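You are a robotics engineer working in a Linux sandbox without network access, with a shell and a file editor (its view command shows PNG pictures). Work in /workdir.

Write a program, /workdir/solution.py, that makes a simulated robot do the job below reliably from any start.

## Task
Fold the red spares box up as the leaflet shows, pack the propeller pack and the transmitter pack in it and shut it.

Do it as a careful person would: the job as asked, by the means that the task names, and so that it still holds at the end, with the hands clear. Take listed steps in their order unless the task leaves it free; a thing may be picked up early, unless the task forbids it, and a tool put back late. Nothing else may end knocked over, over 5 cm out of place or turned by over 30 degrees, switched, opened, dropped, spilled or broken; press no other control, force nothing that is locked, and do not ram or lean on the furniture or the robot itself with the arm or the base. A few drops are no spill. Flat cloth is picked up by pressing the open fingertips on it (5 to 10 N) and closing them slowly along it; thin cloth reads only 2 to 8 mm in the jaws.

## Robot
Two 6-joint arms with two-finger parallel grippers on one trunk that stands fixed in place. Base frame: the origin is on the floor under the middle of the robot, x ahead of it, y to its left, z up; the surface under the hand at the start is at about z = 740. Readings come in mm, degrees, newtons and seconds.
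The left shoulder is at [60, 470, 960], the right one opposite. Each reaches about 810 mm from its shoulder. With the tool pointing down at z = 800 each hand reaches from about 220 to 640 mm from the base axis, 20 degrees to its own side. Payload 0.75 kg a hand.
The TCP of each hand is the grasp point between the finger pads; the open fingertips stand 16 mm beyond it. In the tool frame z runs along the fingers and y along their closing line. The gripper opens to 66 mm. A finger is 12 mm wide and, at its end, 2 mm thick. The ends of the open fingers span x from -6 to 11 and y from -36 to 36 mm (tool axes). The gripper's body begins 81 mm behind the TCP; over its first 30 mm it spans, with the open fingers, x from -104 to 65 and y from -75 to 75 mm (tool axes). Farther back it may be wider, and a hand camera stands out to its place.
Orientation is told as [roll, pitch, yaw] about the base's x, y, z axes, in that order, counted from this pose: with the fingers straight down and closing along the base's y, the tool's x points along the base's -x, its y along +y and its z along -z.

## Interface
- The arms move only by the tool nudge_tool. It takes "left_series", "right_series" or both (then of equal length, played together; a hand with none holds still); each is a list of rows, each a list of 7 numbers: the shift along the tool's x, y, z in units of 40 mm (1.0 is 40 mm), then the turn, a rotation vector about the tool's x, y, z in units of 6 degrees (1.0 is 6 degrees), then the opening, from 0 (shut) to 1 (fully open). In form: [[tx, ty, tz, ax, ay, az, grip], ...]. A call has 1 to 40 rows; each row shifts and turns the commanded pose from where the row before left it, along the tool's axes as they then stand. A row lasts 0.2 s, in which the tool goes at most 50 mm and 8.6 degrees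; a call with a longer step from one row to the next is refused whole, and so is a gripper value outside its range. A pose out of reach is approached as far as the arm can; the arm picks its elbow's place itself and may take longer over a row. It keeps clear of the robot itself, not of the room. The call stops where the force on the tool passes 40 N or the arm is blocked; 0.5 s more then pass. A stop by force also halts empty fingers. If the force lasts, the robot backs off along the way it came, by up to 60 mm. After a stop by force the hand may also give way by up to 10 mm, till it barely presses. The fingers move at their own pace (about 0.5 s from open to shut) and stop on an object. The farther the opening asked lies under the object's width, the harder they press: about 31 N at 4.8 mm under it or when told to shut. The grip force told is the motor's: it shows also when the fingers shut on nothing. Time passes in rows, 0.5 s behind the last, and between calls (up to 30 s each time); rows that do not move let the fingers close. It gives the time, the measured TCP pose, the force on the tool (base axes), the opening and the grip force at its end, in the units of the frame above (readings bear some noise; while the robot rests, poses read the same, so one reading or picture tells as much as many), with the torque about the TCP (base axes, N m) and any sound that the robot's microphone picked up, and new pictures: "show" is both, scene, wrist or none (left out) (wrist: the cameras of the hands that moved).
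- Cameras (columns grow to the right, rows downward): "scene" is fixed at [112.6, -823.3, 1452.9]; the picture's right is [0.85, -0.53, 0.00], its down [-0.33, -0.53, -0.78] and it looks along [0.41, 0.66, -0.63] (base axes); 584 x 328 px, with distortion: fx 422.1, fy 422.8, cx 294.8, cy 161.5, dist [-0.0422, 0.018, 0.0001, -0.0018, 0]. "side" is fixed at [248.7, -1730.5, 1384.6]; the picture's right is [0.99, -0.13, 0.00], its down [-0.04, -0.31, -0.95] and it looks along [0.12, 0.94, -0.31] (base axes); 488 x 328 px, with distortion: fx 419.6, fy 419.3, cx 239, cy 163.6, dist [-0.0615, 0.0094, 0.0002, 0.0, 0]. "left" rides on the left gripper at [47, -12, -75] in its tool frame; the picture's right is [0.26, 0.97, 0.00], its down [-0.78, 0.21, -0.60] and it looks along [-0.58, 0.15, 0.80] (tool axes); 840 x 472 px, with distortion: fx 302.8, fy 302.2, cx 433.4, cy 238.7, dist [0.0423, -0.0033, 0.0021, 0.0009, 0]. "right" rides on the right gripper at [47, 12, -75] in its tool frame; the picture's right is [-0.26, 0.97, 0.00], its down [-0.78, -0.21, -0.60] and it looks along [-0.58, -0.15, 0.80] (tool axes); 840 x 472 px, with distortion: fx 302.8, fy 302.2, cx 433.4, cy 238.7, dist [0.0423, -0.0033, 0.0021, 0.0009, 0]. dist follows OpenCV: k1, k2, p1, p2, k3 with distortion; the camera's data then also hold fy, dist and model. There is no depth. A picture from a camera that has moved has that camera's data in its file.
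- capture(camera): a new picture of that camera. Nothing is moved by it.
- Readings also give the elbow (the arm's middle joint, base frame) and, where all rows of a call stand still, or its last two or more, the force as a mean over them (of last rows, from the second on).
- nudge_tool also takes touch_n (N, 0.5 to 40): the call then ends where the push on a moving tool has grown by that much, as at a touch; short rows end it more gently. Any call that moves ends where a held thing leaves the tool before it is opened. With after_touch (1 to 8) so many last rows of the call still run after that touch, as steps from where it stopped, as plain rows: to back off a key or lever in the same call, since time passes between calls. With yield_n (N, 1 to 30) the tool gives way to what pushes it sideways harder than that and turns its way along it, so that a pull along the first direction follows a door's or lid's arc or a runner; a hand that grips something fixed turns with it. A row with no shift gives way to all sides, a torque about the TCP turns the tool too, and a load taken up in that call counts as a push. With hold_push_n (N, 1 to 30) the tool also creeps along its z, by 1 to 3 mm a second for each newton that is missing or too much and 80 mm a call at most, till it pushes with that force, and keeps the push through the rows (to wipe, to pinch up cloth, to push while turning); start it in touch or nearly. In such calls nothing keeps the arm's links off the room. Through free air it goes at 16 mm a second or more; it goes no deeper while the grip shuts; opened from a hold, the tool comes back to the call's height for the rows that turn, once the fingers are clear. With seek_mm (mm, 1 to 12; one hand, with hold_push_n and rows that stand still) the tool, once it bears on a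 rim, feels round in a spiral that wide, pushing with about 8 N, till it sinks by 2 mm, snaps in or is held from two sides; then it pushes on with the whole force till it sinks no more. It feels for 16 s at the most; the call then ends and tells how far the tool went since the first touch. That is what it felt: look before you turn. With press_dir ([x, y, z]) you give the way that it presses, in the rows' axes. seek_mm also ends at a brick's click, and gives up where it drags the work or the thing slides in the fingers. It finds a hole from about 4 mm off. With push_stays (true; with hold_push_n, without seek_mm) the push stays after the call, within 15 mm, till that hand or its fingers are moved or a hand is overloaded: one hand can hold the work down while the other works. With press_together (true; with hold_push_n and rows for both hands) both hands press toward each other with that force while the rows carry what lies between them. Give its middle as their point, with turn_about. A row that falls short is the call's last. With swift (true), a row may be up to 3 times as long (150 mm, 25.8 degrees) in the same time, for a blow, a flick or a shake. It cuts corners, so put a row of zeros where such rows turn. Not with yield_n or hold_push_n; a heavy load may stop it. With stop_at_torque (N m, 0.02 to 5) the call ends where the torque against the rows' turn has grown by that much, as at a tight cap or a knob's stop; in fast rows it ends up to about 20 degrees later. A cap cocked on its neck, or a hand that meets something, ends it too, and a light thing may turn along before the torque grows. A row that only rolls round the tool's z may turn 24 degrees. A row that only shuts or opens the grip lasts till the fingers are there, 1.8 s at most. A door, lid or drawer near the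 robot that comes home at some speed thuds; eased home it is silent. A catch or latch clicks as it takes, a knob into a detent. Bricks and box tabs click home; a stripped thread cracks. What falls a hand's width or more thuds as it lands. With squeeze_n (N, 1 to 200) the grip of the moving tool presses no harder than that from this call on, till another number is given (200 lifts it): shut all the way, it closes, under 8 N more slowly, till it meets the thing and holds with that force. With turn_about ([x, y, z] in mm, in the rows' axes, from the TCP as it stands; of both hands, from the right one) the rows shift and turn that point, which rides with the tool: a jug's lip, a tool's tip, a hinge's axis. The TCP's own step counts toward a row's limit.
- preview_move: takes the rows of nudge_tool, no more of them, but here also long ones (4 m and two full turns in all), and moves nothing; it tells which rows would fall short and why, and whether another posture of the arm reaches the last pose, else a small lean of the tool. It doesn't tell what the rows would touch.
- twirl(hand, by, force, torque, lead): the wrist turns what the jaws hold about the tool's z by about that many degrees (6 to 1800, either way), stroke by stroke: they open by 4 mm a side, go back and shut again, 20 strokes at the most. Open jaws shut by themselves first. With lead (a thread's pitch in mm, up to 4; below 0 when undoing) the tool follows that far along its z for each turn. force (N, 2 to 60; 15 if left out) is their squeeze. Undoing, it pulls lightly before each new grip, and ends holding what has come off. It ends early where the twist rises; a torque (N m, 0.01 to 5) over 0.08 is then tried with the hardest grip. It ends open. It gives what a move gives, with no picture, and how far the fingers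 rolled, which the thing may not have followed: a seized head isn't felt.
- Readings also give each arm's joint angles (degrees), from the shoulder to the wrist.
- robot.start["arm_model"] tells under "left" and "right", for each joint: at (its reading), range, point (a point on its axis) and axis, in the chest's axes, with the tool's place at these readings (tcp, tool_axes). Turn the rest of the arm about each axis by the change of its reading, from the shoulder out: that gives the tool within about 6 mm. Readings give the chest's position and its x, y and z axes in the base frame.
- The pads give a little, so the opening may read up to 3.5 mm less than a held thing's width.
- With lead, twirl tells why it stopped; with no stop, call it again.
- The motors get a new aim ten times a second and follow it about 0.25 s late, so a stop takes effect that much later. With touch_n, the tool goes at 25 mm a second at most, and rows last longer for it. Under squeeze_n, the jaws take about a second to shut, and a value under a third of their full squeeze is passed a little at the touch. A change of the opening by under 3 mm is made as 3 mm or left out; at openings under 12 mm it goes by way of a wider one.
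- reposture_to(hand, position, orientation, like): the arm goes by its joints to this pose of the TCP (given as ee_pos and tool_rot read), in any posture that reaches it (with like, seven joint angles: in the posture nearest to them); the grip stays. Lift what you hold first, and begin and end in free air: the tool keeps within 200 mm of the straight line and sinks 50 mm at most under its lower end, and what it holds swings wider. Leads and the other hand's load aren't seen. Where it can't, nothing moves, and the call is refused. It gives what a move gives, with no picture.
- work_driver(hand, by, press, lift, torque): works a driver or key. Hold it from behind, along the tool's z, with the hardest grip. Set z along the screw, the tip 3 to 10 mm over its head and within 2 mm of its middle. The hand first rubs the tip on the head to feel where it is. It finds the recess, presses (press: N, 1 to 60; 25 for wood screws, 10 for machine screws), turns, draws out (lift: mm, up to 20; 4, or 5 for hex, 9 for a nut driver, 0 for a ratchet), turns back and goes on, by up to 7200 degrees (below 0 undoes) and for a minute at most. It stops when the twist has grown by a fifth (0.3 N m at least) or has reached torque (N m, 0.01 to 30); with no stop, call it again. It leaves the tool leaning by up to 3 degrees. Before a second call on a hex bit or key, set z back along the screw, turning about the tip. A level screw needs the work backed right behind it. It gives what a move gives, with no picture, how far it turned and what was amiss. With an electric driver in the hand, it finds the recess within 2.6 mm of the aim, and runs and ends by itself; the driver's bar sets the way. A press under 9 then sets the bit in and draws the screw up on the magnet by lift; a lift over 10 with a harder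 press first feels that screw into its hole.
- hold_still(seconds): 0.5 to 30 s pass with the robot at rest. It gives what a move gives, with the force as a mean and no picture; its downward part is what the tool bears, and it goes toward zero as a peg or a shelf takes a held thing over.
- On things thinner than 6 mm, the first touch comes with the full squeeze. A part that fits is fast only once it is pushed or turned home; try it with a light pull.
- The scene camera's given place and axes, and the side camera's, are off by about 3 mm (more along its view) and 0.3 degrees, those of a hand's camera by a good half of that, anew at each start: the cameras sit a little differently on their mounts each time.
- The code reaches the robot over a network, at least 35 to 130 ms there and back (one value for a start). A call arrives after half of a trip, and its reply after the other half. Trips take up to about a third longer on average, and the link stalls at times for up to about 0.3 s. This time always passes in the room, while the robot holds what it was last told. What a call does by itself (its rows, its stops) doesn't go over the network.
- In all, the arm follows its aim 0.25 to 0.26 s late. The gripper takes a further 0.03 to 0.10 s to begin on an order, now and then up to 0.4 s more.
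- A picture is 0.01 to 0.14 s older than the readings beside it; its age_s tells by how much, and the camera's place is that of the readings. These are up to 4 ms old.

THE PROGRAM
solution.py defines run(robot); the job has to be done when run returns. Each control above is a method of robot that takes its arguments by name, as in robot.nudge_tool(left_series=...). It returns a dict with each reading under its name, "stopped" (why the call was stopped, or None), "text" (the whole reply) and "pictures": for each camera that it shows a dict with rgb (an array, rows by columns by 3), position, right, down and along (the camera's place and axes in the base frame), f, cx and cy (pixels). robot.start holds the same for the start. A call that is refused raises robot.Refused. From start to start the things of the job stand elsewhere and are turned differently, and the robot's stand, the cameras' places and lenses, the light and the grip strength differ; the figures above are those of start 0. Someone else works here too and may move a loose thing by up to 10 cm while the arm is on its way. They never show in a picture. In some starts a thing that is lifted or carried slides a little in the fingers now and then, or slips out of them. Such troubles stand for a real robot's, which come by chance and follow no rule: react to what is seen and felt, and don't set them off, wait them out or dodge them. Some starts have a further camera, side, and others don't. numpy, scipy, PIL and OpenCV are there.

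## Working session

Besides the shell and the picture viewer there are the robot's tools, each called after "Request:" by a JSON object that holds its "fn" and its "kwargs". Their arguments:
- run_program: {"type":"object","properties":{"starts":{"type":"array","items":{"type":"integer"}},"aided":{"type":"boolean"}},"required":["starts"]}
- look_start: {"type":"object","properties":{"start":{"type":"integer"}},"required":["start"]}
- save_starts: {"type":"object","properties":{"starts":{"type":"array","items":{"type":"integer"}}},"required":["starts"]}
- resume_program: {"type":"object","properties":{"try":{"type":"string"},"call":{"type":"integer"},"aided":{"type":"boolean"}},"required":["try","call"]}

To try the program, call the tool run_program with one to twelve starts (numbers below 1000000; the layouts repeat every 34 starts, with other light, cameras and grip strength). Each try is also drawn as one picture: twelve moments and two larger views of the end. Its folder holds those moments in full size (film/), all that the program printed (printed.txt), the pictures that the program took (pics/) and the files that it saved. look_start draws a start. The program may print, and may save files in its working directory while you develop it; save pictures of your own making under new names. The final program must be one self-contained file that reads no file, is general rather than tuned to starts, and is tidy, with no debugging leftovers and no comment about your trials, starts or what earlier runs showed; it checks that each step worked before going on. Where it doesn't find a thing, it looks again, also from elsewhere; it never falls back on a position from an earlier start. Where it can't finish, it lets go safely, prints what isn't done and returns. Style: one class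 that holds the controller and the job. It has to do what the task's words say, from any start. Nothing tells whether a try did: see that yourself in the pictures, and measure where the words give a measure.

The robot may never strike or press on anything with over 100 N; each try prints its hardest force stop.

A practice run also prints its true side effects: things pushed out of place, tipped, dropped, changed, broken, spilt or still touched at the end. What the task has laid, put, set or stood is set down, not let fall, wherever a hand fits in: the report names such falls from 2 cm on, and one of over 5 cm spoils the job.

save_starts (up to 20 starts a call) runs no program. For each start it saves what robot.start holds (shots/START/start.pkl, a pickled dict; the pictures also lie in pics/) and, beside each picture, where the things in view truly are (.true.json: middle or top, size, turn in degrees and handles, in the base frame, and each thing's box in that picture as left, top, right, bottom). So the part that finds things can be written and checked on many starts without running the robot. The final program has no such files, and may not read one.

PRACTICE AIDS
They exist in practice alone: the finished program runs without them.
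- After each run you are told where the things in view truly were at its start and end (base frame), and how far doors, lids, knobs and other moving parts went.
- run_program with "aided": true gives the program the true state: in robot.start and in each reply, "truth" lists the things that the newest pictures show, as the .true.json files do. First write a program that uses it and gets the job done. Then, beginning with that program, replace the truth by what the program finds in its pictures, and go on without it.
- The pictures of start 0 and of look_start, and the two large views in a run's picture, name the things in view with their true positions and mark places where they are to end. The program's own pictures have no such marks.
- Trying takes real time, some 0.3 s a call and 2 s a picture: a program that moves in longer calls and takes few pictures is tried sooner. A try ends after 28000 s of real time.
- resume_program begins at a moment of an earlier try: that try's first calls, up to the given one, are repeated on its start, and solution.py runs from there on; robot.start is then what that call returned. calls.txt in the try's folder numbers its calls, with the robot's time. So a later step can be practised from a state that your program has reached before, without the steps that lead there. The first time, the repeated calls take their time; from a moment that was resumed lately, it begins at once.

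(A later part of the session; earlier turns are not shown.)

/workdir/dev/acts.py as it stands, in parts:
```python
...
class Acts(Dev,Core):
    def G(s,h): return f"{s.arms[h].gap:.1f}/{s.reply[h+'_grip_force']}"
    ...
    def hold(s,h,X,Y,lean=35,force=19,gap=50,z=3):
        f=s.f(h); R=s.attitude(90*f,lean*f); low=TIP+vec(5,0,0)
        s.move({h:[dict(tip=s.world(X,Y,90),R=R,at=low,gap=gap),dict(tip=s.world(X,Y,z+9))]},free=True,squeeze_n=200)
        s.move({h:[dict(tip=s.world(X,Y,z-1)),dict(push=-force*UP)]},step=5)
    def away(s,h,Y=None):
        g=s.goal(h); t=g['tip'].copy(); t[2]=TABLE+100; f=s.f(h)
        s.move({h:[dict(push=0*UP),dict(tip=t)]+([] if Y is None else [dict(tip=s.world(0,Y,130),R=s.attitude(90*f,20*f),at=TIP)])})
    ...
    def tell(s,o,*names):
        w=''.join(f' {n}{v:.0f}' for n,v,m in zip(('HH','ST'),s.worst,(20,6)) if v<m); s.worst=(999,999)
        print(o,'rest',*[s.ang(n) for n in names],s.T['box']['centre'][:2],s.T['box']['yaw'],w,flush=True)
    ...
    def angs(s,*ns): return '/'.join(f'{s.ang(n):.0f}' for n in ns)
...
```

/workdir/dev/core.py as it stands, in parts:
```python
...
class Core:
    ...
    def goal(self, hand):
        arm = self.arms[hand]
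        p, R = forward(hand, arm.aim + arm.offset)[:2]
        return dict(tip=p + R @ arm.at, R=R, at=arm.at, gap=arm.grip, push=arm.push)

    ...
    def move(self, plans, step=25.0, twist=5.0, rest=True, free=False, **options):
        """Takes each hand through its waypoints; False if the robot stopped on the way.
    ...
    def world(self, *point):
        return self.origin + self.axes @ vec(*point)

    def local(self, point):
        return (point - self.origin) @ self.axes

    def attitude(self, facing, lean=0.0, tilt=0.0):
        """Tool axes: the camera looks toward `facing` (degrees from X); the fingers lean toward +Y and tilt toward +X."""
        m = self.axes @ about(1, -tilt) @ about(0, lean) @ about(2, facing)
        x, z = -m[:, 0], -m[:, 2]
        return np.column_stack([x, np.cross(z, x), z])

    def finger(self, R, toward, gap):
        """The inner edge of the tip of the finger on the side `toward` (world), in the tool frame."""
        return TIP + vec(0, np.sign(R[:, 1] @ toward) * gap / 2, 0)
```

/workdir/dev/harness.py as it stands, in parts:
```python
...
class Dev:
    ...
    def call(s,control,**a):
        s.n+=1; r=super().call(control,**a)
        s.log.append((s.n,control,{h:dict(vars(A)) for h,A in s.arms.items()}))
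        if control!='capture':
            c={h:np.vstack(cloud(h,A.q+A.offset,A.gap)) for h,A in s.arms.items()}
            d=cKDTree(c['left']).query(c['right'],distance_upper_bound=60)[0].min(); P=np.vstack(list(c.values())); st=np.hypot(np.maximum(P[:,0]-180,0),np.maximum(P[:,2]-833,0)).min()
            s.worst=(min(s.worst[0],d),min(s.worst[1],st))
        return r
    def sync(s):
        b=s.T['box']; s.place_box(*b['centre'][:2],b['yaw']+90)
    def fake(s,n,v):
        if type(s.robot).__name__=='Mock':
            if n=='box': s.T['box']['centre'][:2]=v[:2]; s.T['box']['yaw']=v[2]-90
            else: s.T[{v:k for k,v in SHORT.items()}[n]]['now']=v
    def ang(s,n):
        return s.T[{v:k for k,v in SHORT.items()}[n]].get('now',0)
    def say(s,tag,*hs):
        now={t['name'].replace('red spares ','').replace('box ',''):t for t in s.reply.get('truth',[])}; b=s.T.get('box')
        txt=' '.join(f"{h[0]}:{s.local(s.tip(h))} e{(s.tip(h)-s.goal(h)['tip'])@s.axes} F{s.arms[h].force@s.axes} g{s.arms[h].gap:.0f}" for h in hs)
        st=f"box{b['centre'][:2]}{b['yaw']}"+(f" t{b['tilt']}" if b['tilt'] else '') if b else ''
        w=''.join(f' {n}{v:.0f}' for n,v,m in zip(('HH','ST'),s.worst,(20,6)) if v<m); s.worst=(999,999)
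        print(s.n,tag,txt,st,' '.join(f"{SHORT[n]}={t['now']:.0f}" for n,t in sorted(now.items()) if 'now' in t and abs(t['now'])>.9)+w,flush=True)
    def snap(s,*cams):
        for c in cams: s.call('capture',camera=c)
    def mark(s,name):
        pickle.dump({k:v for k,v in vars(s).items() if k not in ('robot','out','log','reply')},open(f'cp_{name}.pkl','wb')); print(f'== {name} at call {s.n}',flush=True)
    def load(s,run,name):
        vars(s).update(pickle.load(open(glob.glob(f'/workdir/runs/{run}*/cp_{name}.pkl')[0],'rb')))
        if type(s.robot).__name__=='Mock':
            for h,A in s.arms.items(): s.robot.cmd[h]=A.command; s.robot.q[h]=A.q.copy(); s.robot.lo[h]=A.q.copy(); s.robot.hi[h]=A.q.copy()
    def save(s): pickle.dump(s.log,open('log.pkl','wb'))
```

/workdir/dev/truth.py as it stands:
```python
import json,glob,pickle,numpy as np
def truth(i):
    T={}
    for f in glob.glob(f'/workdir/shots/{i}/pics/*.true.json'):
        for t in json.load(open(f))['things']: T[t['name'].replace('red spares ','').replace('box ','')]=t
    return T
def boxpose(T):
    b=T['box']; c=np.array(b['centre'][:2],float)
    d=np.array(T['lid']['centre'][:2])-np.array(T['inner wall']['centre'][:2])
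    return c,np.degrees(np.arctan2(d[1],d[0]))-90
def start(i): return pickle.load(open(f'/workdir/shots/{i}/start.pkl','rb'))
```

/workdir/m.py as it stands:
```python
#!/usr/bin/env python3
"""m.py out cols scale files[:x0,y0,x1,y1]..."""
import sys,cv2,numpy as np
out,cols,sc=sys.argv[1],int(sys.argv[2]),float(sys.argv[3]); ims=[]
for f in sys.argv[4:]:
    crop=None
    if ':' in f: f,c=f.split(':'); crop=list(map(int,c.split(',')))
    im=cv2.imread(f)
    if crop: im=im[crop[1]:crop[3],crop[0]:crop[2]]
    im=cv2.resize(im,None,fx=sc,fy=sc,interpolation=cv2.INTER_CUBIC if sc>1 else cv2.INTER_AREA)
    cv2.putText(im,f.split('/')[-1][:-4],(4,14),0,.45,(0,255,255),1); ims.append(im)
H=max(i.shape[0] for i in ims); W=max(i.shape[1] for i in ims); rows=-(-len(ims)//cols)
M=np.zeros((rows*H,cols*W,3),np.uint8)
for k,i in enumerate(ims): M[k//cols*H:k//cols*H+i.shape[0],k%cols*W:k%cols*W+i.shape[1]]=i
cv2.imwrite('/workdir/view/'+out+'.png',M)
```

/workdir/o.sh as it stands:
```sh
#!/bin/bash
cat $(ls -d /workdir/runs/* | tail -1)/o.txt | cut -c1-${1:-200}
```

Request:
{"fn": "resume_program", "kwargs": {"try": "runs/042_start17", "call": 128, "aided": true}}

```text
start 17: the program ran to its end; ended at 565 s after 58 calls; force stops 0; side effects: none; picture: runs/043_start17/film.png
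truly, at the start (base frame, mm): red spares box middle [361.0, -15.0, 741.0], turned 180.0 degrees; propeller pack middle [392.0, 272.0, 749.0], turned -150.0 degrees; red spares box inside top [361.0, -17.0, 743.0], turned 180.0 degrees; transmitter pack middle [654.0, 157.0, 749.0], turned 97.0 degrees; red spares box right side middle [249.0, -15.0, 741.0], turned to 0.0 degrees (shut 90.0, open 0.0); red spares box right back ear middle [249.0, -122.0, 741.0], turned to 0.0 degrees (shut 90.0, open 0.0); red spares box back wall middle [361.0, -122.0, 741.0], turned to -0.0 degrees (shut 90.0, open 0.0); red spares box right front ear middle [249.0, 93.0, 741.0], turned to -0.0 degrees (shut 90.0, open 0.0); red spares box front wall middle [361.0, 92.0, 741.0], turned to -0.0 degrees (shut 90.0, open 0.0); red spares box right lid wing middle [259.0, -227.0, 741.0], turned to 0.0 degrees (shut 90.0, open 0.0); red spares box lid middle [361.0, -224.0, 741.0], turned to 0.0 degrees (shut 90.0, open 0.0); red spares box wall top middle [361.0, 121.0, 741.0], turned to -0.0 degrees (shut 90.0, open 0.0); red spares box left side middle [473.0, -15.0, 741.0], turned to 0.0 degrees (shut 90.0, open 0.0); red spares box left back ear middle [473.0, -122.0, 741.0], turned to 0.0 degrees (shut 90.0, open 0.0); red spares box inner wall middle [361.0, 150.0, 741.0], turned to -0.0 degrees (shut 90.0, open 0.0); red spares box left front ear middle [473.0, 92.0, 741.0], turned to -0.0 degrees (shut 90.0, open 0.0)
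truly, at the end (base frame, mm): red spares box middle [376.0, 55.0, 742.0], turned -179.0 degrees; propeller pack middle [396.0, 262.0, 749.0], turned -148.0 degrees; red spares box inside top [376.0, 53.0, 743.0], turned -179.0 degrees; transmitter pack middle [654.0, 157.0, 749.0], turned 97.0 degrees; red spares box wall top middle [374.0, 133.0, 793.0], turned to 79.4 degrees (shut 90.0, open 0.0); red spares box lid flap middle [382.0, -226.0, 762.0], turned to 102.3 degrees (shut 90.0, open 0.0); red spares box inner wall middle [374.0, 130.0, 769.0], turned to 99.7 degrees (shut 90.0, open 0.0); red spares box front wall middle [374.0, 137.0, 767.0], turned to 89.5 degrees (shut 90.0, open 0.0); red spares box left front ear middle [431.0, 134.0, 767.0], turned to 89.6 degrees (shut 90.0, open 0.0); red spares box right front ear middle [316.0, 132.0, 768.0], turned to 89.6 degrees (shut 90.0, open 0.0); red spares box lid middle [380.0, -154.0, 741.0], turned to 0.0 degrees (shut 90.0, open 0.0); red spares box right lid wing middle [301.0, -159.0, 761.0], turned to 97.1 degrees (shut 90.0, open 0.0); red spares box left lid wing middle [459.0, -156.0, 761.0], turned to 99.0 degrees (shut 90.0, open 0.0); red spares box left side middle [462.0, 57.0, 767.0], turned to 90.0 degrees (shut 90.0, open 0.0); red spares box right side middle [289.0, 53.0, 767.0], turned to 88.7 degrees (shut 90.0, open 0.0); red spares box left back ear middle [436.0, -24.0, 767.0], turned to 86.6 degrees (shut 90.0, open 0.0)
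truly, parts that move: red spares box right side turns from 90 (shut) to 0 (open) degrees: 0 at the start, 0 to 90.1 on the way, 88.7 at the end; red spares box right back ear turns from 90 (shut) to 0 (open) degrees: 0 at the start, 0 to 87.5 on the way, 87 at the end; red spares box back wall turns from 90 (shut) to 0 (open) degrees: -0 at the start, -0.4 to 3 on the way, -0.1 at the end; red spares box right front ear turns from 90 (shut) to 0 (open) degrees: -0 at the start, -0 to 91 on the way, 89.6 at the end; red spares box front wall turns from 90 (shut) to 0 (open) degrees: -0 at the start, -0 to 90.5 on the way, 89.5 at the end; red spares box right lid wing turns from 90 (shut) to 0 (open) degrees: 0 at the start, 0 to 164.7 on the way, 97.1 at the end; red spares box lid turns from 90 (shut) to 0 (open) degrees: 0 at the start, -0.1 to 0.3 on the way, 0 at the end; red spares box wall top turns from 90 (shut) to 0 (open) degrees: -0 at the start, -0 to 97.3 on the way, 79.4 at the end
```

```bash
cd /workdir && ./o.sh
```

```text
132 slid r:[-0.2 19.3  1.2] e[-1.7  5.4 -0.8] F[-5.5 -2.5  9.9] g66 box[382.0, 44.0]-179.0 fw=90 iw=100 lbe=87 lfe=90 ls=90 rbe=87 rfe=90 rs=89 wt=79
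133 slid r:[-0.2 19.5  1.1] e[-2.8  6.6 -0.9] F[-2.8 -1.  10.3] g66 box[381.0, 49.0]-179.0 fw=90 iw=100 lbe=87 lfe=90 ls=90 rbe=87 rfe=90 rs=89 wt=79
== A at call 134
138 pinch lw z-1.6 grip 64.8/9.4 0.2 | 45.8/0.1 12.5 rest 12.5 [378.0, 50.0] 180.0 
143 sweep lw 105:102.9 rest 52.0 [378.0, 51.0] 179.0  HH17
146 sweep lw 160:167.9 e[ 1.5  2.6 -3. ] 167.4 rest 99.2 [378.0, 51.0] 179.0  HH2
== lw at call 151
155 pinch rw z-0.8 grip 57.8/8.7 0.5 | 50.8/7.9 38.5 rest 15.2 [379.0, 48.0] 180.0 
160 sweep rw 105:96.4 rest 48.2 [377.0, 54.0] -179.0  HH14
163 sweep rw 160:164.7 e[ 2.7  1.5 -2.3] 164.3 rest 97.2 [377.0, 54.0] -179.0  HH1
== rw at call 168
172 pinch fl z-1.2 grip 62.0/8.9 0.0 | 54.5/7.0 42.0 rest 16.8 [377.0, 54.0] -179.0 
177 sweep fl 105:104.8 rest 52.7 [376.0, 55.0] -179.0 
== fl1 at call 179
180 sweep fl 174:172.0 e[ 1.7  0.3 -0. ] 172.0 rest 102.4 [376.0, 56.0] -179.0 
186 end  box[376.0, 55.0]-179.0 fw=90 iw=100 lbe=87 lfe=90 lw=99 ls=90 fl=102 rfe=90 rw=97 rs=89 wt=79
== flap at call 186
```

```bash
cd /workdir && ls runs/043_start17/pics runs/043_start17/film; ./m.py a 1 2 $(ls runs/043_start17/pics/*scene.png | tail -1)
```

```text
runs/043_start17/film:
00_334s.png
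01_352s.png
02_374s.png
03_374s.png
04_394s.png
05_416s.png
06_468s.png
07_494s.png
08_524s.png
09_555s.png
10_565s.png
11_565s.png

runs/043_start17/pics:
166_scene.json
166_scene.png
231_scene.json
231_scene.png
```

View /workdir/view/a.png

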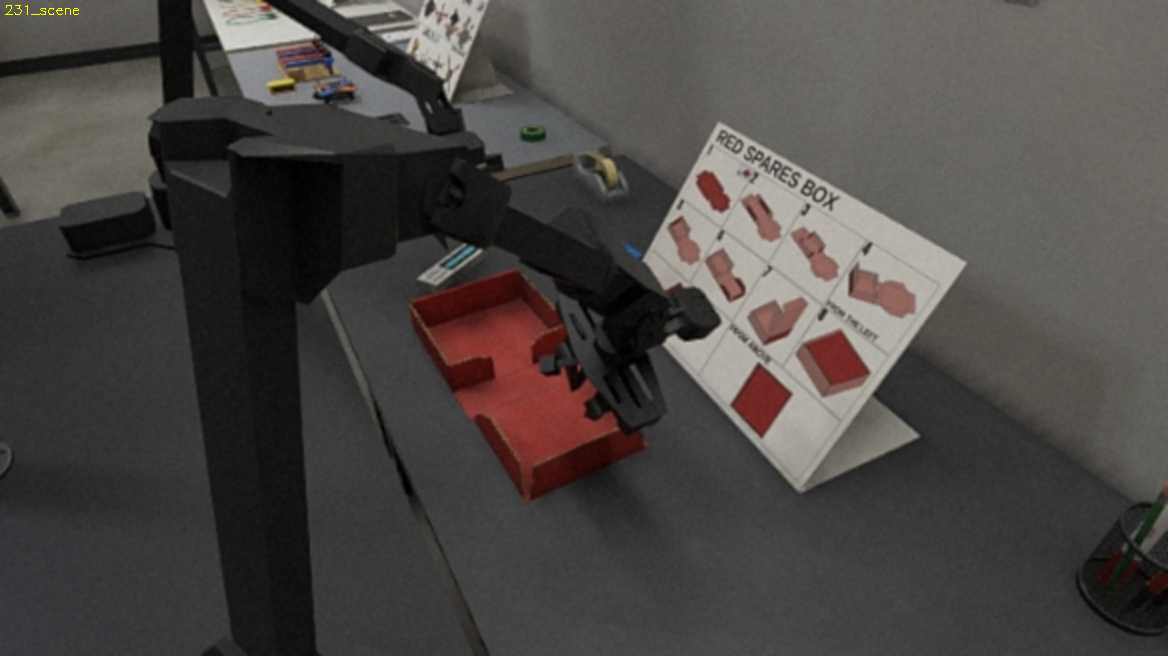

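```bash
cd /workdir && cat >> dev/acts.py <<'E'
    def lidpt(s,bw,phi,r,t=0,X=0):
        a=bw+phi
        return s.world(X,81.5+51*cos(bw)+r*cos(a)+t*sin(a),1.4+51*sin(bw)+r*sin(a)-t*cos(a))
    def lift(s,B,top=60):
        N=('bw','lid','rw','lw','fl')
        P=lambda bw,phi:s.lidpt(bw,phi,83,-18,80)
        s.move({B:[dict(tip=P(0,0)+70*UP,R=s.attitude(-90,-15),gap=40,at=TIP),dict(tip=P(0,0))]},free=True,squeeze_n=15)
        s.move({B:[dict(gap=0),{},{},{}]}); print('grip',s.G(B),s.angs(*N))
        for a in np.linspace(0,1,5)[1:]:
            s.move({B:dict(tip=P(top*a,12*a),R=s.attitude(-90,-15+40*a))},step=10,twist=4); print(' ',s.n,s.angs(*N),s.G(B))
        s.call('hold_still',seconds=4)
        s.move({B:[dict(tip=P(top*a,12*a),R=s.attitude(-90,-15+40*a)) for a in (.8,.6)]+[dict(gap=30),{},{},dict(tip=P(top*.6,7)+s.axes@vec(0,-10,70))]},squeeze_n=200); s.sync(); s.fake('bw',30); s.tell('lift',*N)
E
cat > solution.py <<'E'
import sys; sys.path.insert(0,'/workdir/dev')
from acts import *
@guarded
def run(robot):
    s=Acts(robot); s.load('043','flap'); F,B=s.front,s.back
    N=('bw','lid','rw','lw','fl')
    s.hold(F,0,-20,lean=28,force=14,gap=30); s.sync()
    s.lift(B); s.mark('lift')
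    bw,ph=s.ang('bw'),s.ang('lid'); R=s.attitude(90,-55)
    E=s.lidpt(bw,ph,153,1.4)
    s.move({B:[dict(tip=s.world(0,330,230),R=s.attitude(-90,-20),gap=30),dict(tip=s.world(0,330,150),R=s.attitude(180,-45),gap=0)]})
    R=s.attitude(180,-55); d=s.axes@vec(0,-cos(59),-sin(59))*40
    s.move({B:[dict(tip=E+d+s.axes@vec(0,25,0),R=R)]},free=True)
    for a in np.linspace(0,1,4):
        b,p=bw+(42-bw)*a,ph+(20-ph)*a
        s.move({B:dict(tip=s.lidpt(b,p,153,1.4)+d)},step=10); print(' ',s.n,round(b),round(p),s.angs(*N))
    for b,p,r in ((55,30,105),(65,30,70),(75,28,50),(85,28,45),(90,28,45),(93,28,45)):
        s.move({B:dict(tip=s.lidpt(b,p,r,2))},step=10); print(' ',s.n,b,p,s.angs(*N))
    s.call('hold_still',seconds=6); s.snap('scene'); s.mark('up')
    for b,p,r in ((90,30,80),):
        s.move({B:dict(tip=s.lidpt(b,p,r,2),R=s.attitude(180,-45))},step=10); print(' ',s.n,b,p,s.angs(*N))
    s.away(F,-170); s.sync(); s.say('holder off'); s.snap('scene')
    for b,p,r in ((90,40,85),(90,50,90),(90,60,95),(90,70,100),(90,76,105),(90,82,110),(90,88,115),(90,91,120)):
        s.move({B:dict(tip=s.lidpt(b,p,r,2),R=s.attitude(180,-45+(p-30)*.5))},step=10); s.sync(); print(' ',s.n,b,p,s.angs(*N),s.T['box']['centre'],s.T['box'].get('tilt'))
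    s.move({B:dict(push=-6*UP)}); print(s.angs(*N)); s.call('hold_still',seconds=6); s.snap('scene'); s.mark('pressed')
    s.move({B:[dict(push=0*UP),dict(tip=s.goal(B)['tip']+s.axes@vec(0,0,20))]},step=5); print(s.angs(*N))
    s.move({B:[dict(tip=s.world(0,120,220))]}); s.call('hold_still',seconds=6)
    s.sync(); s.snap('scene'); s.say('end'); s.save()
E
python3 dev/mock.py 17 2>&1 | tail -4; grep 'HH[0-9]*\|ST[0-9]*' /tmp/mock/o.txt
```

```text
ok left [ 30.   8.  97.  16.  28. -85.] [ 45.  40. 115.  41.  49. -62.]
ok right [  7.  -3.  25. -10.  25. -79.] [ 65.  68. 126.  91. 101.  54.]
212 holder off  box[376.0, 55.0]-179.0  HH19
```

Request:
{"fn": "resume_program", "kwargs": {"try": "runs/043_start17", "call": 186, "aided": true}}

```text
start 17: the program ran to its end; ended at 698 s after 42 calls; force stops 0; side effects: none; picture: runs/044_start17/film.png
truly, at the start (base frame, mm): red spares box middle [361.0, -15.0, 741.0], turned 180.0 degrees; propeller pack middle [392.0, 272.0, 749.0], turned -150.0 degrees; red spares box inside top [361.0, -17.0, 743.0], turned 180.0 degrees; transmitter pack middle [654.0, 157.0, 749.0], turned 97.0 degrees; red spares box right side middle [249.0, -15.0, 741.0], turned to 0.0 degrees (shut 90.0, open 0.0); red spares box right back ear middle [249.0, -122.0, 741.0], turned to 0.0 degrees (shut 90.0, open 0.0); red spares box back wall middle [361.0, -122.0, 741.0], turned to -0.0 degrees (shut 90.0, open 0.0); red spares box right front ear middle [249.0, 93.0, 741.0], turned to -0.0 degrees (shut 90.0, open 0.0); red spares box front wall middle [361.0, 92.0, 741.0], turned to -0.0 degrees (shut 90.0, open 0.0); red spares box right lid wing middle [259.0, -227.0, 741.0], turned to 0.0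 degrees (shut 90.0, open 0.0); red spares box lid middle [361.0, -224.0, 741.0], turned to 0.0 degrees (shut 90.0, open 0.0); red spares box wall top middle [361.0, 121.0, 741.0], turned to -0.0 degrees (shut 90.0, open 0.0); red spares box left side middle [473.0, -15.0, 741.0], turned to 0.0 degrees (shut 90.0, open 0.0); red spares box left back ear middle [473.0, -122.0, 741.0], turned to 0.0 degrees (shut 90.0, open 0.0); red spares box inner wall middle [361.0, 150.0, 741.0], turned to -0.0 degrees (shut 90.0, open 0.0); red spares box left front ear middle [473.0, 92.0, 741.0], turned to -0.0 degrees (shut 90.0, open 0.0)
truly, at the end (base frame, mm): red spares box middle [364.0, 385.0, 741.0], turned 169.0 degrees; propeller pack middle [416.0, 479.0, 749.0], turned 169.0 degrees; red spares box inside top [363.0, 383.0, 743.0], turned 169.0 degrees; transmitter pack middle [654.0, 157.0, 749.0], turned 97.0 degrees; red spares box left lid wing middle [408.0, 203.0, 839.0], turned to 98.9 degrees (shut 90.0, open 0.0); red spares box lid flap middle [320.0, 170.0, 886.0], turned to 102.9 degrees (shut 90.0, open 0.0); red spares box lid middle [328.0, 208.0, 822.0], turned to 8.2 degrees (shut 90.0, open 0.0); red spares box right lid wing middle [250.0, 235.0, 839.0], turned to 89.7 degrees (shut 90.0, open 0.0); red spares box left back ear middle [405.0, 295.0, 767.0], turned to 87.2 degrees (shut 90.0, open 0.0); red spares box back wall middle [343.0, 284.0, 756.0], turned to 34.5 degrees (shut 90.0, open 0.0); red spares box right back ear middle [291.0, 318.0, 768.0], turned to 87.4 degrees (shut 90.0, open 0.0); red spares box left side middle [449.0, 367.0, 767.0], turned to 89.9 degrees (shut 90.0, open 0.0); red spares box right side middle [278.0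, 402.0, 767.0], turned to 88.7 degrees (shut 90.0, open 0.0); red spares box wall top middle [379.0, 462.0, 793.0], turned to 79.4 degrees (shut 90.0, open 0.0); red spares box inner wall middle [379.0, 458.0, 769.0], turned to 99.6 degrees (shut 90.0, open 0.0); red spares box left front ear middle [435.0, 450.0, 767.0], turned to 89.6 degrees (shut 90.0, open 0.0)
truly, parts that move: red spares box right side turns from 90 (shut) to 0 (open) degrees: 0 at the start, 0 to 88.8 on the way, 88.7 at the end; red spares box right back ear turns from 90 (shut) to 0 (open) degrees: 0 at the start, 0 to 91.4 on the way, 87.4 at the end; red spares box back wall turns from 90 (shut) to 0 (open) degrees: -0 at the start, -0.4 to 90.6 on the way, 34.5 at the end; red spares box right front ear turns from 90 (shut) to 0 (open) degrees: -0 at the start, -0 to -0 on the way, -0 at the end; red spares box front wall turns from 90 (shut) to 0 (open) degrees: -0 at the start, -0 to 89.5 on the way, 89.5 at the end; red spares box right lid wing turns from 90 (shut) to 0 (open) degrees: 0 at the start, 0 to 164.7 on the way, 89.7 at the end; red spares box lid turns from 90 (shut) to 0 (open) degrees: 0 at the start, -1.3 to 23.7 on the way, 8.2 at the end; red spares box wall top turns from 90 (shut) to 0 (open) degrees: -0 at the start, -0 to 79.4 on the way, 79.4 at the end
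```

```bash
cd /workdir && ./o.sh; ./m.py a 2 1.6 $(ls runs/044_start17/pics/*scene.png | tail -4 | sed 's/$/:100,60,420,300/')
```

```text
grip 2.0/21.8 0/-0/90/99/102
  191 15/1/90/99/102 2.0/16.6
  192 29/4/91/99/102 2.0/17.1
  193 47/5/91/99/102 2.0/16.6
  194 65/3/91/99/102 2.0/17.1
lift rest 22.6 -1.3 89.8 99.0 102.3 [376.0, 54.0] -179.0 
== lift at call 196
  199 23 -1 23/-1/90/99/102
  200 29 6 34/0/90/99/102
  201 36 13 43/3/90/99/102
  202 42 20 54/5/90/99/102
  203 55 30 70/7/90/99/102
  204 65 30 77/7/90/99/102
  205 75 28 84/7/90/99/102
  206 85 28 90/11/90/99/102
  207 90 28 90/20/90/99/94
  208 93 28 90/24/90/99/86
== up at call 210
  211 90 30 91/23/90/99/86
212 holder off  box[371.0, 149.0]-177.0 bw=58 fw=90 iw=100 lbe=88 lw=99 ls=90 lid=11 fl=86 rbe=88 rw=90 rs=89 wt=79
  214 90 40 60/11/90/99/86 [368.0, 258.0, 741.0] 0
  215 90 50 62/12/90/99/86 [358.0, 312.0, 742.0] 0
  216 90 60 49/11/90/99/91 [357.0, 357.0, 741.0] 0
  217 90 70 43/10/90/99/103 [359.0, 373.0, 741.0] 0
  218 90 76 41/10/90/99/103 [361.0, 380.0, 741.0] 0
  219 90 82 39/10/90/99/103 [362.0, 382.0, 741.0] 0
  220 90 88 34/9/90/99/110 [362.0, 383.0, 742.0] 0
  221 90 91 34/8/90/99/112 [364.0, 385.0, 743.0] 1
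34/8/90/99/109
== pressed at call 224
34/8/90/99/103
228 end  box[364.0, 385.0]169.0 bw=34 fw=90 iw=100 lbe=87 lw=99 ls=90 lid=8 fl=103 rbe=87 rw=90 rs=89 wt=79 HH8
```

View /workdir/view/a.png

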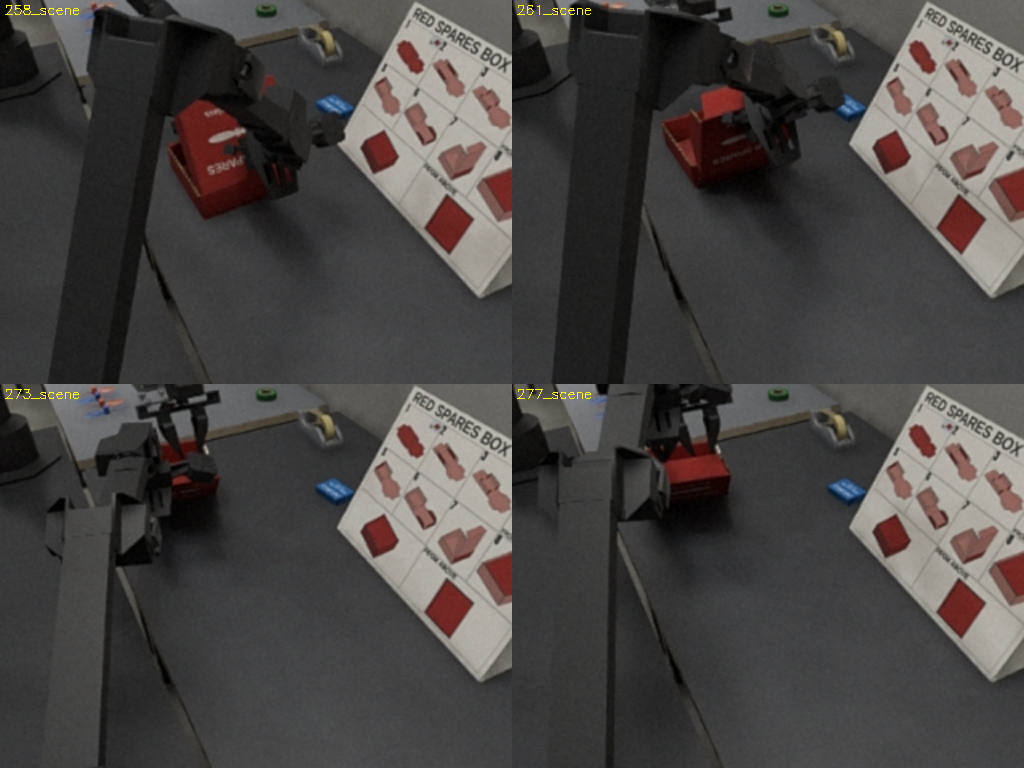

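```bash
cd /workdir && cat > solution.py <<'E'
import sys; sys.path.insert(0,'/workdir/dev')
from acts import *
@guarded
def run(robot):
    s=Acts(robot); s.load('043','flap'); F,B=s.front,s.back
    N=('bw','lid','rw','lw','fl')
    def st(): b=s.T['box']; return s.local(vec(*b['centre'])),b['yaw'],b.get('tilt'),s.angs('fw','wt','iw')
    s.move({F:[dict(tip=s.world(0,-79,110),R=s.attitude(180,42),gap=0,at=TIP),dict(tip=s.world(0,-79,62))]},free=True)
    s.move({F:[dict(tip=s.world(0,-79,54)),dict(push=-18*UP)]},step=4); print(s.local(s.tip(F)),st())
    s.lift(B); s.mark('lift'); print(st())
    bw,ph=s.ang('bw'),s.ang('lid')
    E=s.lidpt(bw,ph,153,1.4)
    s.move({B:[dict(tip=s.world(0,330,230),R=s.attitude(-90,-20),gap=30),dict(tip=s.world(0,330,150),R=s.attitude(180,-45),gap=0)]})
    R=s.attitude(180,-55); d=s.axes@vec(0,-cos(59),-sin(59))*40
    s.move({B:[dict(tip=E+d+s.axes@vec(0,25,0),R=R)]},free=True)
    s.move({B:[dict(tip=s.lidpt(bw+(50-bw)*a,ph+(4-ph)*a,153,1.4)+d) for a in np.linspace(0,1,4)]},step=10); print(' ',s.n,s.angs(*N),st())
    for b,p,r in ((65,8,110),(75,10,90),(85,12,70),(90,16,60)):
        s.move({B:dict(tip=s.lidpt(b,p,r,2))},step=10); print(' ',s.n,b,p,s.angs(*N),st())
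    s.call('hold_still',seconds=6); s.mark('up')
    for b,p,r in ((90,20,80),(90,30,85),(90,40,85),(90,50,90),(90,60,95),(90,70,100),(90,76,105),(90,82,110),(90,88,115),(90,91,120)):
        s.move({B:dict(tip=s.lidpt(b,p,r,2),R=s.attitude(180,-50+(p-20)*.3))},step=10); print(' ',s.n,b,p,s.angs(*N),st())
        if p==70: s.snap('scene')
    s.move({B:dict(push=-6*UP)}); print(s.angs(*N)); s.call('hold_still',seconds=6); s.snap('scene'); s.mark('pressed')
    s.move({B:[dict(push=0*UP),dict(tip=s.goal(B)['tip']+s.axes@vec(0,0,20))]},step=5); print(s.angs(*N))
    s.move({B:[dict(tip=s.world(0,120,220))]}); s.call('hold_still',seconds=6)
    s.sync(); s.snap('scene'); s.say('end'); s.save()
E
python3 dev/mock.py 17 2>&1 | tail -4; grep 'HH[0-9]*\|ST[0-9]*' /tmp/mock/o.txt
```

```text
ok left [ 32.  18.  99.  16.  35. -62.] [ 43.  30. 117.  73.  49. -21.]
ok right [  7.  -3.  54. -10.  25. -79.] [ 65.  54. 126.  88. 101.  42.]
```

Request:
{"fn": "resume_program", "kwargs": {"try": "runs/043_start17", "call": 186, "aided": true}}

```text
start 17: the program ran to its end; ended at 661 s after 36 calls; force stops 0; side effects: kit box roll is still touched; picture: runs/045_start17/film.png
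truly, at the start (base frame, mm): red spares box middle [361.0, -15.0, 741.0], turned 180.0 degrees; propeller pack middle [392.0, 272.0, 749.0], turned -150.0 degrees; red spares box inside top [361.0, -17.0, 743.0], turned 180.0 degrees; transmitter pack middle [654.0, 157.0, 749.0], turned 97.0 degrees; red spares box right side middle [249.0, -15.0, 741.0], turned to 0.0 degrees (shut 90.0, open 0.0); red spares box right back ear middle [249.0, -122.0, 741.0], turned to 0.0 degrees (shut 90.0, open 0.0); red spares box back wall middle [361.0, -122.0, 741.0], turned to -0.0 degrees (shut 90.0, open 0.0); red spares box right front ear middle [249.0, 93.0, 741.0], turned to -0.0 degrees (shut 90.0, open 0.0); red spares box front wall middle [361.0, 92.0, 741.0], turned to -0.0 degrees (shut 90.0, open 0.0); red spares box right lid wing middle [259.0, -227.0, 741.0], turned to 0.0 degrees (shut 90.0, open 0.0); red spares box lid middle [361.0, -224.0, 741.0], turned to 0.0 degrees (shut 90.0, open 0.0); red spares box wall top middle [361.0, 121.0, 741.0], turned to -0.0 degrees (shut 90.0, open 0.0); red spares box left side middle [473.0, -15.0, 741.0], turned to 0.0 degrees (shut 90.0, open 0.0); red spares box left back ear middle [473.0, -122.0, 741.0], turned to 0.0 degrees (shut 90.0, open 0.0); red spares box inner wall middle [361.0, 150.0, 741.0], turned to -0.0 degrees (shut 90.0, open 0.0); red spares box left front ear middle [473.0, 92.0, 741.0], turned to -0.0 degrees (shut 90.0, open 0.0)
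truly, at the end (base frame, mm): red spares box middle [376.0, 56.0, 742.0], turned -179.0 degrees; propeller pack middle [396.0, 262.0, 749.0], turned -148.0 degrees; red spares box inside top [376.0, 54.0, 743.0], turned -179.0 degrees; transmitter pack middle [654.0, 157.0, 749.0], turned 97.0 degrees; red spares box wall top middle [375.0, 135.0, 793.0], turned to 80.1 degrees (shut 90.0, open 0.0); red spares box front wall middle [375.0, 138.0, 767.0], turned to 89.5 degrees (shut 90.0, open 0.0); red spares box inner wall middle [375.0, 131.0, 769.0], turned to 99.0 degrees (shut 90.0, open 0.0); red spares box lid flap middle [377.0, 12.0, 916.0], turned to 101.5 degrees (shut 90.0, open 0.0); red spares box lid middle [378.0, -31.0, 855.0], turned to 56.8 degrees (shut 90.0, open 0.0); red spares box left side middle [463.0, 58.0, 767.0], turned to 90.0 degrees (shut 90.0, open 0.0); red spares box right side middle [290.0, 54.0, 767.0], turned to 89.6 degrees (shut 90.0, open 0.0); red spares box left lid wing middle [457.0, -10.0, 851.0], turned to 98.8 degrees (shut 90.0, open 0.0); red spares box right lid wing middle [296.0, -13.0, 851.0], turned to 89.5 degrees (shut 90.0, open 0.0); red spares box left back ear middle [436.0, -22.0, 767.0], turned to 87.5 degrees (shut 90.0, open 0.0); red spares box right back ear middle [320.0, -24.0, 767.0], turned to 88.0 degrees (shut 90.0, open 0.0); red spares box back wall middle [378.0, -41.0, 762.0], turned to 52.5 degrees (shut 90.0, open 0.0)
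truly, parts that move: red spares box right side turns from 90 (shut) to 0 (open) degrees: 0 at the start, 0 to 89.6 on the way, 89.6 at the end; red spares box right back ear turns from 90 (shut) to 0 (open) degrees: 0 at the start, 0 to 90.1 on the way, 88 at the end; red spares box back wall turns from 90 (shut) to 0 (open) degrees: -0 at the start, -0.8 to 90.5 on the way, 52.5 at the end; red spares box right front ear turns from 90 (shut) to 0 (open) degrees: -0 at the start, -0 to -0 on the way, -0 at the end; red spares box front wall turns from 90 (shut) to 0 (open) degrees: -0 at the start, -0 to 90.5 on the way, 89.5 at the end; red spares box right lid wing turns from 90 (shut) to 0 (open) degrees: 0 at the start, 0 to 97.1 on the way, 89.5 at the end; red spares box lid turns from 90 (shut) to 0 (open) degrees: 0 at the start, -1.2 to 93.4 on the way, 56.8 at the end; red spares box wall top turns from 90 (shut) to 0 (open) degrees: -0 at the start, -0 to 80.1 on the way, 80.1 at the end
```

```bash
cd /workdir && ./o.sh
```

```text
[  0.1 -80.1  55.1] (array([0., 0., 2.]), -179.0, 0, '90/79/100')
grip 2.0/24.7 -1/0/90/99/102
  191 9/3/91/99/102 2.0/16.9
  192 22/11/91/99/102 2.2/16.3
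  193 44/7/91/99/102 2.2/16.2
  194 63/6/91/99/102 2.2/15.8
lift rest 22.0 -1.2 89.5 99.0 102.3 [377.0, 56.0] -179.0 
== lift at call 196
(array([0., 0., 2.]), -179.0, 0, '90/80/99')
  199 49/4/90/99/102 (array([0., 0., 2.]), -179.0, 1, '90/80/99')
  200 65 8 64/7/90/99/102 (array([0., 0., 3.]), -179.0, 1, '90/80/99')
  201 75 10 74/8/90/99/102 (array([0., 0., 3.]), -179.0, 1, '90/80/99')
  202 85 12 86/8/90/99/102 (array([0., 0., 3.]), -179.0, 1, '90/80/99')
  203 90 16 90/11/90/99/102 (array([0., 0., 4.]), -179.0, 2, '90/80/99')
== up at call 204
  205 90 20 90/17/90/99/102 (array([0., 0., 4.]), -179.0, 2, '90/80/99')
  206 90 30 90/27/90/99/102 (array([0., 0., 5.]), -179.0, 2, '90/80/99')
  207 90 40 90/37/90/99/102 (array([0., 0., 4.]), -179.0, 2, '90/80/99')
  208 90 50 90/48/90/99/102 (array([0., 0., 5.]), -179.0, 2, '90/80/99')
  209 90 60 90/59/90/99/102 (array([0., 0., 3.]), -179.0, 1, '90/80/99')
  210 90 70 90/69/90/99/102 (array([0., 0., 3.]), -179.0, 1, '90/80/99')
  212 90 76 90/75/90/99/102 (array([0., 0., 3.]), -179.0, 1, '90/80/99')
  213 90 82 90/80/90/99/102 (array([0., 0., 3.]), -179.0, 1, '90/80/99')
  214 90 88 90/86/90/99/102 (array([0., 0., 2.]), -179.0, 1, '90/80/99')
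  215 90 91 90/89/90/99/102 (array([0., 0., 2.]), -179.0, 1, '90/80/99')
90/93/90/99/102
== pressed at call 218
87/83/90/99/102
222 end  box[376.0, 56.0]-179.0 fw=90 iw=99 lbe=88 lfe=90 lw=99 ls=90 lid=57 fl=102 rbe=88 rw=90 rs=90 wt=80 HH19
```

```bash
cd /workdir && cat >> dev/acts.py <<'E'
    def st(s): b=s.T['box']; return f"{s.local(vec(*b['centre']))} {b['yaw']} t{b.get('tilt')} {s.angs('fw','wt','iw')}"
    def rim(s,F,lean=48,force=16):
        s.move({F:[dict(tip=s.world(0,-78.5,110),R=s.attitude(180,lean),gap=0,at=TIP),dict(tip=s.world(0,-78.5,62))]},free=True)
        s.move({F:[dict(tip=s.world(0,-78.5,54)),dict(push=-force*UP)]},step=4)
    def backwall(s,B):
        N=('bw','lid','rw','lw','fl'); bw,ph=s.ang('bw'),s.ang('lid'); E=s.lidpt(bw,ph,153,1.4)
        s.move({B:[dict(tip=s.world(0,330,230),R=s.attitude(-90,-20),gap=30),dict(tip=s.world(0,330,150),R=s.attitude(180,-45),gap=0)]})
        R=s.attitude(180,-55); d=s.axes@vec(0,-cos(59),-sin(59))*40
        s.move({B:[dict(tip=E+d+s.axes@vec(0,25,0),R=R)]},free=True)
        s.move({B:[dict(tip=s.lidpt(bw+(50-bw)*a,ph+(4-ph)*a,153,1.4)+d) for a in np.linspace(0,1,4)]+[dict(tip=s.lidpt(b,p,r,2)) for b,p,r in ((65,8,110),(75,10,90),(85,12,70),(90,16,60))]},step=10); print(' ',s.n,s.angs(*N),s.st())
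        s.call('hold_still',seconds=6)
        s.move({B:[dict(tip=s.lidpt(b,p,r,2)) for b,p,r in ((70,10,90),(50,4,120))]+[dict(tip=s.world(0,300,150))]},step=10); s.sync(); s.fake('bw',45); s.tell('bw',*N)
    def flappt(s,beta,psi,h,t=1.4):
        a=psi-beta
        return s.world(0,81.5-153.1*cos(beta)-h*cos(a)-t*sin(a),52.4+153.1*sin(beta)-h*sin(a)+t*cos(a))
E
cat > solution.py <<'E'
import sys; sys.path.insert(0,'/workdir/dev')
from acts import *
@guarded
def run(robot):
    s=Acts(robot); s.load('043','fl1'); F,B=s.front,s.back
    N=('bw','lid','rw','lw','fl')
    s.away(F,-100); s.sync(); s.rim(F); s.lift(B); s.backwall(B); s.mark('up')
    def W(b,p,r,lean,g=66):
        R=s.attitude(180,lean); return dict(tip=s.lidpt(b,p,r,2.2),R=R,gap=g,at=s.finger(R,-s.axes[:,1],g))
    s.move({B:[W(45,5,125,-55,0),W(60,7,110,-55,0),W(80,10,80,-55,20),W(90,14,62,-52)]},step=10); print(' ',s.n,s.angs(*N),s.st())
    for p,lean in ((30,-50),(45,-45),(55,-40),(62,-35)):
        s.move({B:W(90,p,60,lean)},step=8); print(' ',s.n,p,s.angs(*N),s.st())
    s.snap('scene'); s.mark('ajar')
    s.move({F:[dict(push=0*UP),dict(tip=s.world(0,-110,62)),dict(tip=s.world(0,-115,120))]},step=10); print('off',s.n,s.angs(*N),s.st())
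    def two(beta,psi,h,lean,t=2.2):
        s.move({B:W(90,90-beta,60,lean),F:dict(tip=s.flappt(beta,psi,h,t))},step=5); print(' ',s.n,beta,psi,s.angs(*N),s.st())
    two(25,53,28,-31,12); two(25,55,28,-31); two(24,70,27,-31); two(23,85,26,-30); two(21,106,26,-29); s.snap('scene'); two(17,105,26,-27); two(13,102,25,-25)
    s.move({F:[dict(tip=s.world(0,-95,70)),dict(tip=s.world(0,-95,110))]},step=10); print('off',s.n,s.angs(*N),s.st())
    for p,lean in ((83,-22),(90,-18)):
        s.move({B:W(90,p,60,lean)},step=4); print(' ',s.n,p,s.angs(*N),s.st())
    s.move({F:[dict(tip=s.world(0,-60,75)),dict(tip=s.world(0,-60,51))]},step=6); print('press',s.n,s.angs(*N),s.st())
    s.call('hold_still',seconds=6); s.snap('scene')
    s.move({B:[dict(tip=s.goal(B)['tip']+s.axes@vec(0,15,40)),dict(tip=s.world(0,150,150))]},step=10); print(s.angs(*N))
    s.move({F:[dict(tip=s.world(0,-70,90)),dict(tip=s.world(0,-150,150))]},step=10); print(s.angs(*N))
    for k in range(3): s.call('hold_still',seconds=20); print([s.ang(n) for n in N])
    s.sync(); s.snap('scene'); s.say('end'); s.save()
E
python3 dev/mock.py 17 2>&1 | tail -4; grep 'HH[0-9]*\|ST[0-9]*' /tmp/mock/o.txt
```

```text
ok left [ 19.   9.  56.  17.  37. -67.] [ 57.  62. 123.  84.  51. -31.]
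ok right [  7.  -3.  54. -10.  25. -79.] [ 65.  46. 126.  88. 101.  40.]
```

Request:
{"fn": "resume_program", "kwargs": {"try": "runs/043_start17", "call": 179, "aided": true}}

```text
start 17: the program ran to its end; ended at 725 s after 43 calls; force stops 0; side effects: none; picture: runs/046_start17/film.png
truly, at the start (base frame, mm): red spares box middle [361.0, -15.0, 741.0], turned 180.0 degrees; propeller pack middle [392.0, 272.0, 749.0], turned -150.0 degrees; red spares box inside top [361.0, -17.0, 743.0], turned 180.0 degrees; transmitter pack middle [654.0, 157.0, 749.0], turned 97.0 degrees; red spares box right side middle [249.0, -15.0, 741.0], turned to 0.0 degrees (shut 90.0, open 0.0); red spares box right back ear middle [249.0, -122.0, 741.0], turned to 0.0 degrees (shut 90.0, open 0.0); red spares box back wall middle [361.0, -122.0, 741.0], turned to -0.0 degrees (shut 90.0, open 0.0); red spares box right front ear middle [249.0, 93.0, 741.0], turned to -0.0 degrees (shut 90.0, open 0.0); red spares box front wall middle [361.0, 92.0, 741.0], turned to -0.0 degrees (shut 90.0, open 0.0); red spares box right lid wing middle [259.0, -227.0, 741.0], turned to 0.0 degrees (shut 90.0, open 0.0); red spares box lid middle [361.0, -224.0, 741.0], turned to 0.0 degrees (shut 90.0, open 0.0); red spares box wall top middle [361.0, 121.0, 741.0], turned to -0.0 degrees (shut 90.0, open 0.0); red spares box left side middle [473.0, -15.0, 741.0], turned to 0.0 degrees (shut 90.0, open 0.0); red spares box left back ear middle [473.0, -122.0, 741.0], turned to 0.0 degrees (shut 90.0, open 0.0); red spares box inner wall middle [361.0, 150.0, 741.0], turned to -0.0 degrees (shut 90.0, open 0.0); red spares box left front ear middle [473.0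, 92.0, 741.0], turned to -0.0 degrees (shut 90.0, open 0.0)
truly, at the end (base frame, mm): red spares box middle [379.0, 82.0, 741.0], turned -179.0 degrees; propeller pack middle [396.0, 262.0, 749.0], turned -148.0 degrees; red spares box inside top [379.0, 80.0, 743.0], turned -179.0 degrees; transmitter pack middle [654.0, 157.0, 749.0], turned 97.0 degrees; red spares box lid middle [380.0, -28.0, 857.0], turned to 43.0 degrees (shut 90.0, open 0.0); red spares box wall top middle [378.0, 160.0, 793.0], turned to 81.6 degrees (shut 90.0, open 0.0); red spares box lid flap middle [380.0, -3.0, 939.0], turned to 71.1 degrees (shut 90.0, open 0.0); red spares box front wall middle [378.0, 164.0, 767.0], turned to 89.5 degrees (shut 90.0, open 0.0); red spares box inner wall middle [378.0, 157.0, 768.0], turned to 97.5 degrees (shut 90.0, open 0.0); red spares box left lid wing middle [459.0, -8.0, 859.0], turned to 98.9 degrees (shut 90.0, open 0.0); red spares box right lid wing middle [298.0, -9.0, 859.0], turned to 89.4 degrees (shut 90.0, open 0.0); red spares box back wall middle [380.0, -16.0, 761.0], turned to 50.3 degrees (shut 90.0, open 0.0); red spares box left back ear middle [438.0, 3.0, 767.0], turned to 87.6 degrees (shut 90.0, open 0.0); red spares box right back ear middle [321.0, 2.0, 768.0], turned to 87.9 degrees (shut 90.0, open 0.0); red spares box left side middle [465.0, 83.0, 767.0], turned to 90.0 degrees (shut 90.0, open 0.0); red spares box right side middle [292.0, 81.0, 767.0], turned to 88.8 degrees (shut 90.0, open 0.0)
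truly, parts that move: red spares box right side turns from 90 (shut) to 0 (open) degrees: 0 at the start, 0 to 88.8 on the way, 88.8 at the end; red spares box right back ear turns from 90 (shut) to 0 (open) degrees: 0 at the start, 0 to 90.1 on the way, 87.9 at the end; red spares box back wall turns from 90 (shut) to 0 (open) degrees: -0 at the start, -1 to 90.5 on the way, 50.3 at the end; red spares box right front ear turns from 90 (shut) to 0 (open) degrees: -0 at the start, -0 to -0 on the way, -0 at the end; red spares box front wall turns from 90 (shut) to 0 (open) degrees: -0 at the start, -0 to 90.5 on the way, 89.5 at the end; red spares box right lid wing turns from 90 (shut) to 0 (open) degrees: 0 at the start, 0 to 164.7 on the way, 89.4 at the end; red spares box lid turns from 90 (shut) to 0 (open) degrees: 0 at the start, -1.5 to 74.7 on the way, 43 at the end; red spares box wall top turns from 90 (shut) to 0 (open) degrees: -0 at the start, -0 to 81.6 on the way, 81.6 at the end
```

```bash
cd /workdir && ./o.sh
```

```text
grip 2.2/15.2 -1/0/89/99/53
  185 9/2/90/99/53 2.2/15.1
  186 21/10/90/99/53 2.2/14.1
  187 42/8/90/99/53 2.2/15.2
  188 61/7/90/99/53 2.2/14.7
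lift rest 20.2 -1.5 89.4 99.0 52.6 [378.0, 56.0] -179.0 
  193 90/11/89/99/52 [0. 0. 4.] -179.0 t2 90/81/98
bw rest 42.0 0.2 89.4 99.0 52.4 [379.0, 56.0] -179.0 
== up at call 195
  196 90/10/89/99/52 [0. 0. 3.] -179.0 t1 90/81/98
  197 30 90/24/89/99/52 [0. 0. 3.] -179.0 t1 90/81/98
  198 45 90/41/89/99/52 [0. 0. 4.] -179.0 t2 90/81/98
  199 55 90/52/89/99/52 [-0. -1.  3.] -179.0 t1 90/81/98
  200 62 90/58/89/99/52 [-0. -1.  2.] -179.0 t1 90/82/98
== ajar at call 201
off 202 90/57/89/99/52 [-0. -2.  1.] -179.0 t0 90/82/98
  203 25 53 90/57/89/99/59 [-1.1 -5.   1. ] -180.0 t0 90/82/98
  204 25 55 90/57/89/99/71 [-1.1 -5.   1. ] -179.0 t0 90/82/98
  205 24 70 90/58/89/99/80 [-1.1 -6.   1. ] -179.0 t0 90/82/98
  206 23 85 89/60/89/99/88 [-1.1 -6.   1. ] -179.0 t0 90/82/98
  207 21 106 90/62/89/99/102 [-1.1 -6.   1. ] -179.0 t0 90/82/98
  209 17 105 90/65/89/99/102 [-1.1 -6.   1. ] -179.0 t0 90/82/98
  210 13 102 90/69/89/99/101 [-2.1 -6.   1. ] -179.0 t0 90/82/98
off 211 90/62/89/99/44 [-2.1 -8.   1. ] -179.0 t0 90/82/98
  212 83 90/63/89/99/44 [-3.2 -8.9  1. ] -179.0 t0 90/82/98
  213 90 90/63/89/99/42 [-4.2 -8.9  1. ] -179.0 t0 90/82/98
press 214 87/75/89/99/120 [ -2.2 -11.    1. ] -178.0 t0 90/82/98
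50/43/89/99/71
50/43/89/99/71
[50.3, 43.0, 89.4, 98.9, 71.1]
[50.3, 43.0, 89.4, 98.9, 71.1]
[50.3, 43.0, 89.4, 98.9, 71.1]
222 end  box[379.0, 82.0]-179.0 bw=50 fw=90 iw=98 lbe=88 lw=99 ls=90 lid=43 fl=71 rbe=88 rw=89 rs=89 wt=82
```

```bash
cd /workdir && cat > solution.py <<'E'
import sys; sys.path.insert(0,'/workdir/dev')
from acts import *
@guarded
def run(robot):
    s=Acts(robot); s.load('046','ajar'); F,B=s.front,s.back
    N=('bw','lid','rw','lw','fl')
    s.move({F:[dict(push=0*UP),dict(tip=s.world(0,-112,62)),dict(tip=s.world(0,-125,120),R=s.attitude(180,40)),dict(tip=s.flappt(42,55,26,14))]},step=10); print('off',s.n,s.angs(*N),s.st())
    def two(beta,psi,h,t=2.2,lean=40):
        s.move({F:dict(tip=s.flappt(beta,psi,h,t),R=s.attitude(180,lean))},step=5); print(' ',s.n,beta,psi,s.angs(*N),s.st())
    two(38,55,26); two(33,57,26); two(29,62,26);  two(26,72,26); two(23,88,26,lean=44); two(21,106,26,lean=48); s.snap('scene'); two(17,105,26,lean=50); two(13,102,25,lean=50)
    s.move({F:[dict(tip=s.world(0,-90,70)),dict(tip=s.world(0,-90,110))]},step=10); print('off',s.n,s.angs(*N),s.st())
    s.move({F:[dict(tip=s.world(0,-55,110),R=s.attitude(180,30)),dict(tip=s.world(0,-55,70))]},step=6); print('press',s.n,s.angs(*N),s.st())
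    s.move({F:[dict(tip=s.world(0,-55,51))]},step=6); print('press',s.n,s.angs(*N),s.st())
    s.call('hold_still',seconds=6); s.snap('scene')
    s.move({B:[dict(tip=s.goal(B)['tip']+s.axes@vec(0,15,40)),dict(tip=s.world(0,150,150))]},step=10); print(s.angs(*N))
    s.move({F:[dict(tip=s.world(0,-55,90)),dict(tip=s.world(0,-150,150))]},step=10); print(s.angs(*N))
    for k in range(3): s.call('hold_still',seconds=20); print([s.ang(n) for n in N])
    s.sync(); s.snap('scene'); s.say('end'); s.save()
E
python3 dev/mock.py 17 2>&1 | tail -4; grep 'HH[0-9]*\|ST[0-9]*' /tmp/mock/o.txt
```

```text
ok left [ 25.   8. 104.  33.  33. -48.] [ 39.  31. 121.  84.  48.  10.]
ok right [34. 17. 89. 42. 34.  1.] [ 46.  37. 107.  46.  41.  15.]
```

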